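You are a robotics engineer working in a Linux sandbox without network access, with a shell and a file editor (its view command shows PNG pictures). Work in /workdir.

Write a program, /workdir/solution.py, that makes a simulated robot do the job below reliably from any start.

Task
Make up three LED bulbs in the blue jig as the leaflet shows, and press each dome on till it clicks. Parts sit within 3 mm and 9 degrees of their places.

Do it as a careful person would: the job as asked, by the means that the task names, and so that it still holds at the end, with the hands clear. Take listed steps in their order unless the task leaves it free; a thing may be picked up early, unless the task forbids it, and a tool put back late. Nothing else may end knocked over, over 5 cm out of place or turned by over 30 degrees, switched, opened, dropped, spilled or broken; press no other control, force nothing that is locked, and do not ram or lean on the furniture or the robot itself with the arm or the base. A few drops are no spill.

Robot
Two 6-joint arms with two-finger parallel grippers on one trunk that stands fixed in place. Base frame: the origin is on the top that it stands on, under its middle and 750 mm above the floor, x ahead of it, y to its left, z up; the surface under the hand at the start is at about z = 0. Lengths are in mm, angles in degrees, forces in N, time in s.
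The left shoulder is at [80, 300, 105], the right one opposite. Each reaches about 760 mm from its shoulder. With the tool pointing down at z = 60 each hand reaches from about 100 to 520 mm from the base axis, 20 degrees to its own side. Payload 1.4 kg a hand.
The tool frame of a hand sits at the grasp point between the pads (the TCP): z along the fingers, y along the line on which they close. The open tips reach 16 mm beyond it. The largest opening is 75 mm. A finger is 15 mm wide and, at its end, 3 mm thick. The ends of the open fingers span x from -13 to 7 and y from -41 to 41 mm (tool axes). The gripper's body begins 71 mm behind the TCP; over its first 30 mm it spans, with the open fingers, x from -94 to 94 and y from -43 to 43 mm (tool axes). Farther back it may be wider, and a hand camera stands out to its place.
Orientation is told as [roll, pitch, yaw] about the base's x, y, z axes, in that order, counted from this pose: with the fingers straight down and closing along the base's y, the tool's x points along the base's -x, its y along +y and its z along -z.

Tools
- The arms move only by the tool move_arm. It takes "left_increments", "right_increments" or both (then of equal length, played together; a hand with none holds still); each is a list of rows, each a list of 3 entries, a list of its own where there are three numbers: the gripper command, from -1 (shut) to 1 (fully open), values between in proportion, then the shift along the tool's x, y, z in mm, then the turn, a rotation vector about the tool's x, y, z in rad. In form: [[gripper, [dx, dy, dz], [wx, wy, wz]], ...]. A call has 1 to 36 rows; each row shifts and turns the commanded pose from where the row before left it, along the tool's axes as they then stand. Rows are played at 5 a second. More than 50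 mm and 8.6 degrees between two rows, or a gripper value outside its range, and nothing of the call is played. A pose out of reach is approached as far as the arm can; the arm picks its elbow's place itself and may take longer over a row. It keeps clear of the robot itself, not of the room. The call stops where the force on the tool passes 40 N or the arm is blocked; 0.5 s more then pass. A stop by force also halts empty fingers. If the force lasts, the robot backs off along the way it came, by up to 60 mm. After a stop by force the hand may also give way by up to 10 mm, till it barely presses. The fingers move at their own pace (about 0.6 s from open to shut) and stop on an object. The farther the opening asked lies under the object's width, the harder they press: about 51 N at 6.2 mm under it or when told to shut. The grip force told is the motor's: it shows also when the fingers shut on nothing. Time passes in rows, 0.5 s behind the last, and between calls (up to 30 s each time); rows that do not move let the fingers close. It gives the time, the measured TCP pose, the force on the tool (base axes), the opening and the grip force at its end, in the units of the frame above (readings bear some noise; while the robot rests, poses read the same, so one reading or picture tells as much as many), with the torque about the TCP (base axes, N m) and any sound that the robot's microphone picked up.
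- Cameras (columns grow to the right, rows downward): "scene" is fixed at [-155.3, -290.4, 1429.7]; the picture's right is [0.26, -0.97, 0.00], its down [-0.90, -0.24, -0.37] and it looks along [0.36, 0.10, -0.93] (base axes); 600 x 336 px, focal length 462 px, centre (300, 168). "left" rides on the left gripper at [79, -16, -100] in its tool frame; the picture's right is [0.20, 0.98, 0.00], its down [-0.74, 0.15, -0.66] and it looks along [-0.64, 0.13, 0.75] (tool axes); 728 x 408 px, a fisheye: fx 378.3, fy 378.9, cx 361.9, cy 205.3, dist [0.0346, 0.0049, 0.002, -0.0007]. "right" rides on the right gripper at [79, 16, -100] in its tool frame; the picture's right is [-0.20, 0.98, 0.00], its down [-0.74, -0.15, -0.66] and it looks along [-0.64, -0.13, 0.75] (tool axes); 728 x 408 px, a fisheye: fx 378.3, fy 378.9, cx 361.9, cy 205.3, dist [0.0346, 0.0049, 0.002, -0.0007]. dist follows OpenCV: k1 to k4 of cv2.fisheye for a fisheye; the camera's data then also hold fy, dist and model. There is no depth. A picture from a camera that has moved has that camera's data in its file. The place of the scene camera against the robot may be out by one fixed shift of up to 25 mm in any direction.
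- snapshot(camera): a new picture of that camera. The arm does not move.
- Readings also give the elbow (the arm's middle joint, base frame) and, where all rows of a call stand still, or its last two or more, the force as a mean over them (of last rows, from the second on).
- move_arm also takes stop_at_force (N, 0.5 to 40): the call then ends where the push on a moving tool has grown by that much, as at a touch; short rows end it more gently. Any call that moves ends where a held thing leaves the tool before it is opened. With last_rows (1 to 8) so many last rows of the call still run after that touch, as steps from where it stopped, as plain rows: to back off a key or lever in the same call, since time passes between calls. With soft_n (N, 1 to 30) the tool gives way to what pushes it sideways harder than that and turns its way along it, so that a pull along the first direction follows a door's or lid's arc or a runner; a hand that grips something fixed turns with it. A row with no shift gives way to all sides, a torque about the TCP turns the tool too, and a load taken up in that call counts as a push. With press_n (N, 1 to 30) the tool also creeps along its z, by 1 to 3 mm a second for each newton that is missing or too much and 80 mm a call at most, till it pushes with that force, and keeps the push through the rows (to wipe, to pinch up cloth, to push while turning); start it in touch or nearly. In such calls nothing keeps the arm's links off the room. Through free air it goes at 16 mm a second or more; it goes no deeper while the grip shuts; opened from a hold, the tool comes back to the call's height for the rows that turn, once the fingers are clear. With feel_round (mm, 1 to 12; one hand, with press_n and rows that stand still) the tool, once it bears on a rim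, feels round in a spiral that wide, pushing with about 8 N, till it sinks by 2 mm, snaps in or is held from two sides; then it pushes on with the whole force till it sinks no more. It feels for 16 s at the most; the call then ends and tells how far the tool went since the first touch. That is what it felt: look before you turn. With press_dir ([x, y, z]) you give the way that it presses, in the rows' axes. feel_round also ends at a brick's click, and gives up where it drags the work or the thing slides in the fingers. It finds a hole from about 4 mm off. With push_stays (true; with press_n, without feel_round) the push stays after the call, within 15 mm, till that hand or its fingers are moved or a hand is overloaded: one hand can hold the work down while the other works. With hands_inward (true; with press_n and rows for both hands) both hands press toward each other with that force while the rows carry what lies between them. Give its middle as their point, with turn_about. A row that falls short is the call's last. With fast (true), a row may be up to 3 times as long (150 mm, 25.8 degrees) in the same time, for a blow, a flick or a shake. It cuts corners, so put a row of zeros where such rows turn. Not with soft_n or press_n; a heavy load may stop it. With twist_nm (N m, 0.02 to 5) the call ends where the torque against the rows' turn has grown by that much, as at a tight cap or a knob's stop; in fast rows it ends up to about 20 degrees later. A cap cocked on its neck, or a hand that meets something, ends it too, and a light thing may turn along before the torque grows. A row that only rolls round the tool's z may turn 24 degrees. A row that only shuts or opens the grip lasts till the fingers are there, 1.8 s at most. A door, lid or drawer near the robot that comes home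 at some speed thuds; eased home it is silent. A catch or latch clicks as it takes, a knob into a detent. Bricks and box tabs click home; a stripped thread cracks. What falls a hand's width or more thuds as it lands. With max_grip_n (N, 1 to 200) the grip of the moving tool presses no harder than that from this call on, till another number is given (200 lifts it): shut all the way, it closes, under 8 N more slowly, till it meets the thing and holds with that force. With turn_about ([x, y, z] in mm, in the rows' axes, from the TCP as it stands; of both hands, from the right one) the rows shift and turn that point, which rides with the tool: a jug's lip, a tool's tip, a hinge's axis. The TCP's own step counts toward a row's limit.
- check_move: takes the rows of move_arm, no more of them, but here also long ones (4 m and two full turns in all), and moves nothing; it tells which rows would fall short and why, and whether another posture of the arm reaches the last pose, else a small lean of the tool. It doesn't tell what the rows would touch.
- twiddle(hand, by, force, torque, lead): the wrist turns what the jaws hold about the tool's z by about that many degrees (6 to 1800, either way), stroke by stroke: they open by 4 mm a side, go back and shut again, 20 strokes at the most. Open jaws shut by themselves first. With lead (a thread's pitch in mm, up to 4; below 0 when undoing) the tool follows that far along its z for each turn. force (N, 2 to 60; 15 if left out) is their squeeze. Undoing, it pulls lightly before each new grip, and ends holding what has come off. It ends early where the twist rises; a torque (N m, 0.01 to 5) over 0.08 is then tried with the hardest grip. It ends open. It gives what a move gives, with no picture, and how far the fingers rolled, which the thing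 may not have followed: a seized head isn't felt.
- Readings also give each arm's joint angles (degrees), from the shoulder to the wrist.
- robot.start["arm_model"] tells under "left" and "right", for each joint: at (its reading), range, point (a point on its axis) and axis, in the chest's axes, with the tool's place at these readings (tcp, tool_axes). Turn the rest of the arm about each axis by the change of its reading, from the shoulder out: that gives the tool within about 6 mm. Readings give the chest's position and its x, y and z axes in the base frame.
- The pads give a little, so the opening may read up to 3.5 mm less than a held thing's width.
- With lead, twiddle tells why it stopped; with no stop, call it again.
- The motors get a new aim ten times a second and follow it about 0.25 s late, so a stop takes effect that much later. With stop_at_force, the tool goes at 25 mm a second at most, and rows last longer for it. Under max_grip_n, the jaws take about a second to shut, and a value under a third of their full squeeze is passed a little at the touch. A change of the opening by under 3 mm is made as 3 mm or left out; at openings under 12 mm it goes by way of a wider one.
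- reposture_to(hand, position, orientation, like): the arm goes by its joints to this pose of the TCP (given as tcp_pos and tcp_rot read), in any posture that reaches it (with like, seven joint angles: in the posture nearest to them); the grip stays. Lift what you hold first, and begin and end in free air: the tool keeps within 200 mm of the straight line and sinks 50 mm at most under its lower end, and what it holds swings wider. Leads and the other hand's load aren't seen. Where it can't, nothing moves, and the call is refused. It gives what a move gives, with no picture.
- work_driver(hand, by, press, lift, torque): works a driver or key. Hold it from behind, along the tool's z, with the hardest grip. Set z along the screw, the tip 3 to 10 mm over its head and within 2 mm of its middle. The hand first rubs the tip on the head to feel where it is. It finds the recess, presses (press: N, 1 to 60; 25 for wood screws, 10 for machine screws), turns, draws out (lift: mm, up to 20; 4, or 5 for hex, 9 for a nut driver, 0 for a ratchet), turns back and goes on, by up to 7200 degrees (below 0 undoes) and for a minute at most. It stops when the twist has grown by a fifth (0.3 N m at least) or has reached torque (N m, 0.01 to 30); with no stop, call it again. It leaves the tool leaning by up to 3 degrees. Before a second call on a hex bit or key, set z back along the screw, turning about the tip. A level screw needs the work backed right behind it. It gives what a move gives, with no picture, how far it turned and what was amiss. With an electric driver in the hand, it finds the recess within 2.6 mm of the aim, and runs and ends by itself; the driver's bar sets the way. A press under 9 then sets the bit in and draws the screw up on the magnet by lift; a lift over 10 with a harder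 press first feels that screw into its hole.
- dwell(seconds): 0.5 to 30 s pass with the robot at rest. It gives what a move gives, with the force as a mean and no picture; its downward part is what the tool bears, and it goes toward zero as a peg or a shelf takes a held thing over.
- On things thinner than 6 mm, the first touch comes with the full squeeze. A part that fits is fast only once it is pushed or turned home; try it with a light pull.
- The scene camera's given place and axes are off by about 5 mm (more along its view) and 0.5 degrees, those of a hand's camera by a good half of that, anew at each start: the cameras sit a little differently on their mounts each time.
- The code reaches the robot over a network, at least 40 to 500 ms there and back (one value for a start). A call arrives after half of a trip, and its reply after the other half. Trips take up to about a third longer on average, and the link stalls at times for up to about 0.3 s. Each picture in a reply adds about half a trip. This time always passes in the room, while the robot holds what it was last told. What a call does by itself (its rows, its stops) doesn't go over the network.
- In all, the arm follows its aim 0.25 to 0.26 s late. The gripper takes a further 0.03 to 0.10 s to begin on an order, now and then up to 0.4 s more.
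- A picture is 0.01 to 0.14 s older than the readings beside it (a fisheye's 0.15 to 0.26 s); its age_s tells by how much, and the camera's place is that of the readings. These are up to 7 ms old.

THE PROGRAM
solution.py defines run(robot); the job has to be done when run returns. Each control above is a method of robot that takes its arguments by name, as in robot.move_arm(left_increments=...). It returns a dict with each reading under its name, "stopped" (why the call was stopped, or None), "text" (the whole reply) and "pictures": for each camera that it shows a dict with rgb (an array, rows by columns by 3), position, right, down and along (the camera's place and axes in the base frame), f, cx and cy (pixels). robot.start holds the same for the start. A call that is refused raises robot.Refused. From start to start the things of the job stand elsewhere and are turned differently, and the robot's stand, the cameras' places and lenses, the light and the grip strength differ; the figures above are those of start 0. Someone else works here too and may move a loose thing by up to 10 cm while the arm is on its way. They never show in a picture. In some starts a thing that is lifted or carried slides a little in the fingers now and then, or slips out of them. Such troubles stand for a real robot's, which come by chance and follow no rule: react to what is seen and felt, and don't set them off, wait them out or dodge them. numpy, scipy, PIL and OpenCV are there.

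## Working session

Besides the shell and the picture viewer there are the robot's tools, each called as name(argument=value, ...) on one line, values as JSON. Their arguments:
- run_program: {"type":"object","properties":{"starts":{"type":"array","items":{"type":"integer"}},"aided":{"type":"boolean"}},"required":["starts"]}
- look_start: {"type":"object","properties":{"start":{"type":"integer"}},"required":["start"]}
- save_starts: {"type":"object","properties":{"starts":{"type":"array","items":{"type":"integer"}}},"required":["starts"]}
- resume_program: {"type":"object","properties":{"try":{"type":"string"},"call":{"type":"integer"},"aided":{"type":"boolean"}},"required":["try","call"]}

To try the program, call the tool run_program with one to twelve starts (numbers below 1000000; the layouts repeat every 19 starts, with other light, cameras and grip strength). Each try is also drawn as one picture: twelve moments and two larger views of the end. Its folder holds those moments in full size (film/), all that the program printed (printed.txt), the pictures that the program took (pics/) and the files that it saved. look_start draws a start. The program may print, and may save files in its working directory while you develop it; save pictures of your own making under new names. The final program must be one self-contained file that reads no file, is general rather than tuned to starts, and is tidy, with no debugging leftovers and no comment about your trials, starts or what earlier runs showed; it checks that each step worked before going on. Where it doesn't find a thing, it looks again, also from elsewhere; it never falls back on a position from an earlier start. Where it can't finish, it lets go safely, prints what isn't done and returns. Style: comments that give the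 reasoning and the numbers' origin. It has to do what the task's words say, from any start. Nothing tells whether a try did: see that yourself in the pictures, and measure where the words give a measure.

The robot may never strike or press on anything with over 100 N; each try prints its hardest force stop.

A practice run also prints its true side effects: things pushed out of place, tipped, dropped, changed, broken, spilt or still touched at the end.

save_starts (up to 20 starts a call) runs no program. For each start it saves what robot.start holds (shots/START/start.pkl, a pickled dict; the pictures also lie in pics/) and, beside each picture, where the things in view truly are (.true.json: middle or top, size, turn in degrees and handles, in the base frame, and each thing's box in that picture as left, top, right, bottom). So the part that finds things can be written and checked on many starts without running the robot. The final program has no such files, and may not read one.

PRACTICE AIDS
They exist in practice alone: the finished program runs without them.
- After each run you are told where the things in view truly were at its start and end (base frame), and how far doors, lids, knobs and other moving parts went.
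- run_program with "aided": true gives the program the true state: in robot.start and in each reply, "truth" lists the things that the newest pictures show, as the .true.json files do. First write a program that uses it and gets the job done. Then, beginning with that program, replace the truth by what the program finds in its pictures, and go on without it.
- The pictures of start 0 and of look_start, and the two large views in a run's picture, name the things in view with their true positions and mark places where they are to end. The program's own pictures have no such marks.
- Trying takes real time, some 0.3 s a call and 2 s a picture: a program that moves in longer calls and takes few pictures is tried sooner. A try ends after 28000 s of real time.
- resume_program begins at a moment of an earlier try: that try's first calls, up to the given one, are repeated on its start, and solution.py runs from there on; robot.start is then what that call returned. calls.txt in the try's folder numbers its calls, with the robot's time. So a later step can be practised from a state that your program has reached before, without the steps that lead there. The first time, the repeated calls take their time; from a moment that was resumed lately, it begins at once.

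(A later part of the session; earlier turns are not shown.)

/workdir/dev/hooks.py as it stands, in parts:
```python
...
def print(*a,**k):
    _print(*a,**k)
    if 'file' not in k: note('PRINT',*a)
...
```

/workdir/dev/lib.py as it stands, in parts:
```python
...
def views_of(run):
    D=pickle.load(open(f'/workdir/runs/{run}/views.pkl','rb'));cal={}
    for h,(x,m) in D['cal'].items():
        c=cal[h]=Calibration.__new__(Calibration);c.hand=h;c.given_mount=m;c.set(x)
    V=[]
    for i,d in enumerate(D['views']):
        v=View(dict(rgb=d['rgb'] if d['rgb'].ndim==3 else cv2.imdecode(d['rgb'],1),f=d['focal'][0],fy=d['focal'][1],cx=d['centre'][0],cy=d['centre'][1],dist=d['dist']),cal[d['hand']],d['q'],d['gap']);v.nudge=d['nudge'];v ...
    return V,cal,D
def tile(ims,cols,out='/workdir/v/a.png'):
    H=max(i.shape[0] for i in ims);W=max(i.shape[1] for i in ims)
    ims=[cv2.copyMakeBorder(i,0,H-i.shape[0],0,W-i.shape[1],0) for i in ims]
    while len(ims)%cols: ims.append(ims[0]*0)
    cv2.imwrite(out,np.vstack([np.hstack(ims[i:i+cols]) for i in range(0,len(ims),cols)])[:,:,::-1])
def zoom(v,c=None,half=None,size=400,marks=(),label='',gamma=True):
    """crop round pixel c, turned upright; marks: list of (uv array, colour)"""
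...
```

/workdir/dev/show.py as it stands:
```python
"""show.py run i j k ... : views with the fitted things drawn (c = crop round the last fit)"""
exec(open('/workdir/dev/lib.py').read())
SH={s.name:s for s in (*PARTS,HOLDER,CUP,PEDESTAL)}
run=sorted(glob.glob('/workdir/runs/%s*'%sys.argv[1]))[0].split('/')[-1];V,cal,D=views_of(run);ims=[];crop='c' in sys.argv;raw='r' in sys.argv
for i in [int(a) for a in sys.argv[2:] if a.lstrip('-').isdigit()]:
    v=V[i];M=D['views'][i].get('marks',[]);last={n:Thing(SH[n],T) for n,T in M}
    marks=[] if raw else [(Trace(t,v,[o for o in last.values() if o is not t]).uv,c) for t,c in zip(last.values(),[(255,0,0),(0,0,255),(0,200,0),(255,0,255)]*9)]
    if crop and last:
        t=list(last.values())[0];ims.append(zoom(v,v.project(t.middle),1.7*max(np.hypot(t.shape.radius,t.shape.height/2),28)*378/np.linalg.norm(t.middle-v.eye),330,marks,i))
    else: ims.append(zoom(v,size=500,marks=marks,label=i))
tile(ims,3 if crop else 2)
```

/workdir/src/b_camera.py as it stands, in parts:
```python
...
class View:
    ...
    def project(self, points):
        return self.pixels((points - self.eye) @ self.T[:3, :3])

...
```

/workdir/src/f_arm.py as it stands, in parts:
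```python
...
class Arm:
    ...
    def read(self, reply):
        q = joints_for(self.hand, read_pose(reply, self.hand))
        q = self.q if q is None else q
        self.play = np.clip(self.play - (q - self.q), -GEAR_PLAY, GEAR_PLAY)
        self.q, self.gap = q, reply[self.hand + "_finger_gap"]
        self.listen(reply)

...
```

resume_program(try="037_start38", call=301, aided=true)

```text
start 38: the program ran to its end; ended at 1832 s after 352 calls; force stops 0; side effects: none; picture: runs/039_start38/film.png
truly, at the start (base frame, mm): bulb housing middle [219.0, 10.0, 45.0], turned -36.0 degrees; green driver board middle [485.0, 31.0, 26.0], turned -47.0 degrees; yellow-dotted lamp plate middle [304.0, -400.0, 26.0], turned -90.0 degrees; bulb housing middle [484.0, 147.0, 45.0], turned 123.0 degrees; green driver board middle [244.0, -104.0, 26.0], turned -107.0 degrees; yellow-dotted lamp plate middle [304.0, -475.0, 26.0], turned -90.0 degrees; bulb housing middle [405.0, 246.0, 45.0], turned 159.0 degrees; green driver board middle [229.0, 237.0, 26.0], turned 66.0 degrees; yellow-dotted lamp plate middle [304.0, -550.0, 26.0], turned -90.0 degrees; opal dome middle [430.0, -220.0, 35.0], turned -148.0 degrees; opal dome middle [436.0, -542.0, 35.0], turned 166.0 degrees; opal dome middle [366.0, -629.0, 35.0], turned 64.0 degrees; bulb job board middle [359.0, -190.0, 19.0], turned -90.0 degrees; blue bulb jig middle [314.0, -190.0, 35.0], turned -90.0 degrees; bulb leaflet middle [626.0, -209.0, 133.0], turned -90.0 degrees
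truly, at the end (base frame, mm): bulb housing middle [314.0, -285.0, 73.0], turned -87.0 degrees; yellow-dotted lamp plate middle [314.0, -190.0, 99.0], turned -32.0 degrees; bulb housing middle [314.0, -190.0, 73.0], turned 93.0 degrees; green driver board middle [315.0, -190.0, 94.0], turned -62.0 degrees; bulb housing middle [314.0, -95.0, 73.0], turned 90.0 degrees; opal dome middle [437.0, -234.0, 36.0], turned 86.0 degrees; opal dome middle [314.0, -95.0, 123.0], turned -109.0 degrees; opal dome middle [314.0, -285.0, 123.0], turned 121.0 degrees; blue bulb jig middle [314.0, -190.0, 35.0], turned -90.0 degrees; bulb job board middle [359.0, -190.0, 19.0], turned -90.0 degrees; bulb leaflet middle [626.0, -209.0, 133.0], turned -90.0 degrees
Setback: the dome is not where it was
Setback: the dome is not where it was
Setback: the dome is not where it was
Setback: the dome is not where it was
Not done: the middle bulb lacks its dome.
```

```bash
cd /workdir && python3 dev/brief.py 039_start38 | cut -c1-250; python3 dev/show.py 039_start38 65 66 67 68 69 70 c
```

```text
[301 v62] TOPPLE 95 [237.17 -261.73 49.99] 
    v63 take[-0.22 -0.39 -0.2 -1.29 0.4 -0.01] 0.8 gap55.4 v64 h(0.2,0.4,-1.0,6°|0.49,0.82)
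[316 v65] spot dome [220.26 -246.24 45.74] 
[320 v67] confirm dome 0.0 [219.8 -249.58 49.28] 92.9 
[322 v68] spot dome [220.75 -245.31 22.] [165. -210. 34.] t4 0.82 [168. -213. 30.] t77 0.81 [164. -210. 23.] t176 0.59 
[328 v70] confirm dome 0.71 [162.02 -210.57 32.62] 31.4 
[328 v70] PLAN dome left 35.43 lean 50 h 16.0 [162.02 -210.57 32.62] 31.4 -> [227.61 -95.47 12.] 0.0 
    v71 take[0.12 0.09 -0.04 -0.72 0.48 -0.32] 0.46 gap55.0 v72 h(0.6,-0.2,0.0,-0°|0.31,0.26)
[348 v73] spot dome [228.8 -98.86 43.25] [230. -101. 41.] t83 0.58 [235. -103. 35.] t179 0.76 
[353 v75] confirm dome 0.84 [236.31 -103.66 34.38] 177.68 
[353 v75] PLAN dome right 6.62 lean 150 h 16.0 [236.31 -103.66 34.38] 177.68 -> [289.57 71.18 61.7] 90.0 
    v76 take[-0.55 0.35 -1. -1.82 -1.44 0.09] 0.61 gap55.4 v77 h(0.5,0.8,0.1,-0°|0.71,0.71)
[369 v78] spot dome [302.66 92.72 63.6] [338. 124. 35.] t165 0.50 
[374 v80] confirm dome 0.37 [340.03 125.89 33.44] 153.96 
[379 v82] confirm dome 0.15 [303.42 92.38 63.19] 86.23 
[382 v83] spot dome [301.22 91.36 22.] [336. 124. 45.] t15 0.68 [332. 124. 39.] t101 0.62 [337. 122. 35.] t163 0.55 
[387 v85] confirm dome 0.61 [334.77 124.82 46.91] 17.91 
[387 v85] PLAN dome right 10.46 lean 30 h 16.0 [334.77 124.82 46.91] 17.91 -> [420.54 -254.45 12.] 0.0 
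    v86 take[1.21 0.77 -0.24 0.53 0.09 0.14] 0.32
[394 v88] confirm dome 0.6 [335.01 124.98 46.77] 18.35 
[394 v88] PRINT Setback: the dome is not where it was 
[397 v88] PLAN dome right 25.45 lean 40 h 16.0 [335.01 124.98 46.77] 18.35 -> [422.83 -204.5 12.] 0.0 
    v89 take[0.59 -1.18 -0.35 -0.7 0.15 -0.22] 0.34
[405 v91] confirm dome 0.55 [334.39 124.79 46.94] 18.61 
[405 v91] PRINT Setback: the dome is not where it was 
[408 v91] PLAN dome right 22.17 lean 20 h 16.0 [334.39 124.79 46.94] 18.61 -> [420.54 -254.45 12.] 0.0 
    v92 take[1.7 0.93 -0.29 0.34 -0.09 0.12] 0.38
[416 v94] confirm dome 0.57 [334.75 124.78 47.] 17.51 
[416 v94] PRINT Setback: the dome is not where it was 
[419 v94] PLAN dome left 26.86 lean -10 h 16.0 [334.75 124.78 47.] 17.51 -> [227.61 -95.47 12.] 0.0 
    v95 take[0.18 -0.42 -0.37 0.01 0.03 -0.] 0.7 gap56.6 v96 h(0.4,-0.7,0.7,0°|0.61,0.62)
[436 v97] spot dome [227.22 -96.3 46.14] [224. -89. 32.] t0 0.77 [235. -80. 41.] t68 0.77 [231. -83. 35.] t175 0.78 
[441 v99] confirm dome 0.0 [217.51 -90.18 31.44] 4.81 
[445 v101] confirm dome 0.87 [231.37 -83.57 34.15] 178.06 
[445 v101] PLAN dome right 7.02 lean 150 h 16.0 [231.37 -83.57 34.15] 178.06 -> [292.99 146.11 61.7] 90.0 
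    v102 take[-0.2 0.69 -1.09 -3.13 0.8 0.08] 0.71 gap55.0 v103 h(-2.6,1.4,0.1,4°|0.57,0.72)
[460 v104] spot dome [306.89 167.58 67.25] [350. 163. 43.] t96 0.60 
[465 v106] confirm dome 0.65 [350.01 164.82 40.21] 94.86 
[465 v106] PLAN dome right 14.62 lean -50 h 16.0 [350.01 164.82 40.21] 94.86 -> [424.89 -212.2 20.55] 20.0 
    v107 take[-1.43 -0.56 1.08 -0.07 0.2 -0.19] 0.73 gap54.7 v108 h(-1.1,0.4,0.3,-0°|0.61,0.68)
[482 v109] spot dome [423.64 -203.8 45.39] [406. -182. 31.] t0 0.76 [416. -188. 39.] t76 0.71 [412. -186. 34.] t175 0.77 
[486 v111] confirm dome 0.18 [407.35 -183.24 37.83] 3.26 
[490 v113] confirm dome 0.79 [411.04 -184.94 33.6] 176.54 
[490 v113] PLAN dome right 6.97 lean 150 h 16.0 [411.04 -184.94 33.6] 176.54 -> [289.57 71.18 61.7] 90.0 
    v114 take[-1.05 -0.35 1.15 -0.1 -3.56 -0.02] 0.83 gap55.7 v115 h(0.2,0.4,0.5,0°|0.77,0.72)
[506 v116] spot dome [301.6 93.06 63.93] 
[511 v118] confirm dome 0.56 [303.02 96.63 62.97] 79.4 
[511 v118] PLAN dome left 11.83 lean 70 h 16.0 [303.02 96.63 62.97] 79.4 -> [420.77 -196.8 20.55] 20.0 
    v119 take[-0.08 -1.18 0.3 -0.72 0.28 0.12] 0.37
[518 v121] confirm dome 0.58 [302.89 96.79 63.04] 79.59 
[518 v121] PRINT Setback: the dome is not where it was 
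[521 v121] PLAN dome left 13.54 lean 50 h 16.0 [302.89 96.79 63.04] 79.59 -> [223.04 -195.36 12.] 0.0 
    v122 take[0.25 -0.52 -0.12 0.01 -0.1 0.5] 0.63 gap55.7 v123 h(-0.1,-0.1,0.1,-0°|0.46,0.55)
[538 v124] spot dome [224.72 -199.5 45.59] [228. -229. 41.] t90 0.59 [231. -232. 36.] t179 0.75 
[543 v126] confirm dome 0.87 [232.09 -233.29 34.44] 177.97 
[543 v126] PLAN dome right 7.99 lean 150 h 16.0 [232.09 -233.29 34.44] 177.97 -> [289.57 71.18 61.7] 90.0 
    v127 take[-0.83 -0.17 -0.15 0.44 -1.91 0.] 0.65 gap55.7 v128 h(-1.6,0.6,-0.1,0°|0.73,0.75)
[560 v129] spot dome [301.91 92.14 64.68] [339. 112. 40.] t90 0.54 
[565 v131] confirm dome 0.42 [339.67 111.88 41.18] 73.66 
[570 v133] confirm dome 0.1 [303.39 92.08 63.32] 87.6 
[573 v134] spot dome [301.22 91.36 22.] [340. 117. 45.] t18 0.57 [337. 119. 41.] t73 0.57 
[578 v136] confirm dome 0.53 [340.16 118.57 44.48] 25.67 
[578 v136] PLAN dome left 28.08 lean -10 h 16.0 [340.16 118.57 44.48] 25.67 -> [227.61 -95.47 12.] 0.0 
    v137 take[-0.34 0.07 0.72 -0.09 -0.06 -0.] 0.6 gap54.7 v138 h(-0.4,-0.1,-0.2,-0°|0.56,0.56)
[595 v139] spot dome [228.22 -97.18 45.34] [239. -77. 47.] t0 0.58 [243. -77. 43.] t70 0.77 [237. -77. 41.] t166 0.63 
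[600 v141] confirm dome 0.53 [242.5 -75.16 43.57] 68.93 
[600 v141] PLAN dome left 30.18 lean -80 h 16.0 [242.5 -75.16 43.57] 68.93 -> [394.93 -89.81 28.07] 40.0 
    v142 take[0.71 -0.6 -0.5 -0.01 0.01 0.02] 0.56 gap55.7 v143 h(0.1,0.0,-3.9,-20°|0.45,0.68)
[618 v144] spot dome [392.38 -102.01 72.18] [379. -129. 47.] t15 0.83 [380. -126. 40.] t90 0.80 [379. -130. 35.] t177 0.78 
[623 v146] confirm dome 0.64 [377.94 -127. 45.41] 28.78 
[623 v146] PLAN dome right 19.54 lean -40 h 16.0 [377.94 -127. 45.41] 28.78 -> [420.54 -254.45 12.] 0.0 
    v147 take[0.18 -1.51 0.39 -0.09 -0.01 0.] 0.73 gap54.7 v148 h(1.0,0.8,-0.8,0°|0.60,0.56)
[640 v149] spot dome [422.13 -253.3 45.1] [412. -252. 32.] t0 0.50 [423. -250. 41.] t82 0.64 [417. -252. 41.] t166 0.57 
[644 v151] confirm dome 0.15 [412.48 -251.45 39.5] 6.17 
[648 v153] confirm dome 0.5 [422.82 -249.22 42.7] 73.21 
[652 v155] confirm dome 0.81 [419.44 -248.22 33.71] 157.12 
[653 v155] PRINT Not done: the middle bulb lacks its dome. 
```

View /workdir/v/a.png

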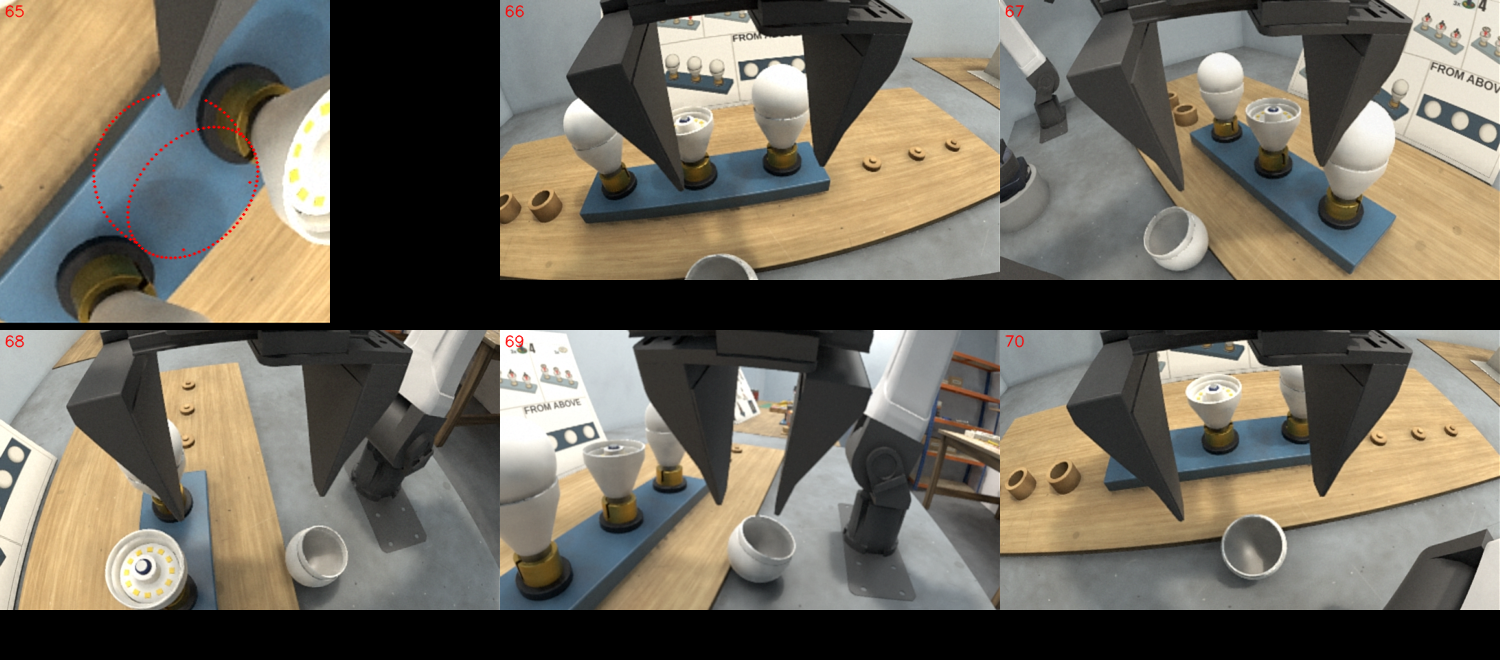

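```bash
cd /workdir; cat > dev/t45.py <<'E'
exec(open('/workdir/dev/lib.py').read())
V,cal,D=views_of('039_start38')
for i in (70,75,85,106,118,136,141,146,155):
    print(i,[{k:v for k,v in t.items() if k not in('name','box')} for t in V[i].truth if 'dome' in t['name'] and t['centre'][2]<100])
ims=[]
for i,c in ((84,(335,125,42)),(85,(335,125,42)),(105,(350,165,40)),(106,(350,165,40)),(117,(303,96,63)),(118,(303,96,63)),(140,(242,-76,42)),(141,(242,-76,42)),(145,(378,-127,42)),(146,(378,-127,42))):
    v=V[i];c=np.array(c,float);ims.append(zoom(v,v.project(c),45*378/np.linalg.norm(c-v.eye),200,label=i))
tile(ims,5)
E
python3 dev/t45.py
```

```text
70 [{'centre': [183.0, -207.0, 24.0], 'size': [57.0, 57.0, 45.0], 'yaw': 107.0, 'tilt': 160, 'foot_top_z': [-11.0, 59.0]}]
75 [{'centre': [248.0, -97.0, 35.0], 'size': [57.0, 57.0, 45.0], 'yaw': -162.0, 'tilt': 180, 'foot_top_z': [12.0, 57.0]}]
85 [{'centre': [338.0, 131.0, 36.0], 'size': [57.0, 57.0, 45.0], 'yaw': 146.0, 'tilt': 153, 'foot_top_z': [0.0, 71.0]}]
106 [{'centre': [356.0, 178.0, 36.0], 'size': [57.0, 57.0, 45.0], 'yaw': 78.0, 'tilt': 153, 'foot_top_z': [-3.0, 74.0]}]
118 [{'centre': [305.0, 101.0, 57.0], 'size': [57.0, 57.0, 45.0], 'yaw': 120.0, 'tilt': 161, 'foot_top_z': [23.0, 90.0]}]
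136 [{'centre': [340.0, 127.0, 37.0], 'size': [57.0, 57.0, 45.0], 'yaw': -19.0, 'tilt': 133, 'foot_top_z': [-3.0, 77.0]}]
141 [{'centre': [252.0, -72.0, 36.0], 'size': [57.0, 57.0, 45.0], 'yaw': -133.0, 'tilt': 153, 'foot_top_z': [-3.0, 74.0]}]
146 [{'centre': [391.0, -119.0, 35.0], 'size': [57.0, 57.0, 45.0], 'yaw': 100.0, 'tilt': 180, 'foot_top_z': [12.0, 57.0]}]
155 [{'centre': [437.0, -234.0, 36.0], 'size': [57.0, 57.0, 45.0], 'yaw': 86.0, 'tilt': 153, 'foot_top_z': [-1.0, 73.0]}]
```

View /workdir/v/a.png

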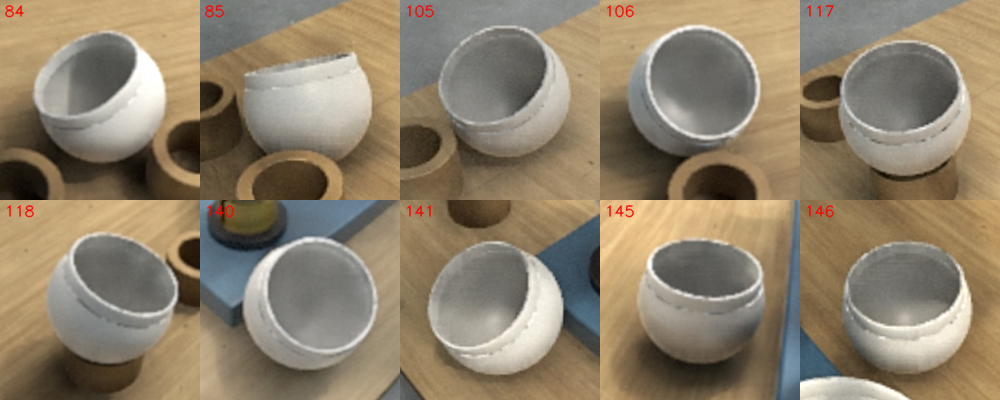

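```bash
cd /workdir; wc -l src/*.py; cat dev/build.sh
```

```text
  173 src/a_geometry.py
  176 src/b_camera.py
  185 src/c_calibrate.py
  189 src/d_shapes.py
  235 src/e_find.py
  145 src/f_arm.py
  211 src/g_plan.py
  178 src/h_job.py
  344 src/i_work.py
 1836 total
#!/bin/bash
# build.sh: final file; build.sh dev: with hooks; build.sh RUN CALL: with hooks, resuming at a checkpoint
cd /workdir
if [ -z "$1" ]; then cat src/*.py | grep -v '^ *\(note\|checkpoint\)(' > solution.py
else cat src/*.py dev/hooks.py > solution.py
  if [ -n "$2" ]; then echo "RESUME=('$1',$2)" >> solution.py; fi
  if [ -n "$3" ]; then cat $3 >> solution.py; fi
fi
python3 -c "import ast;ast.parse(open('/workdir/solution.py').read())"; wc -l solution.py
```

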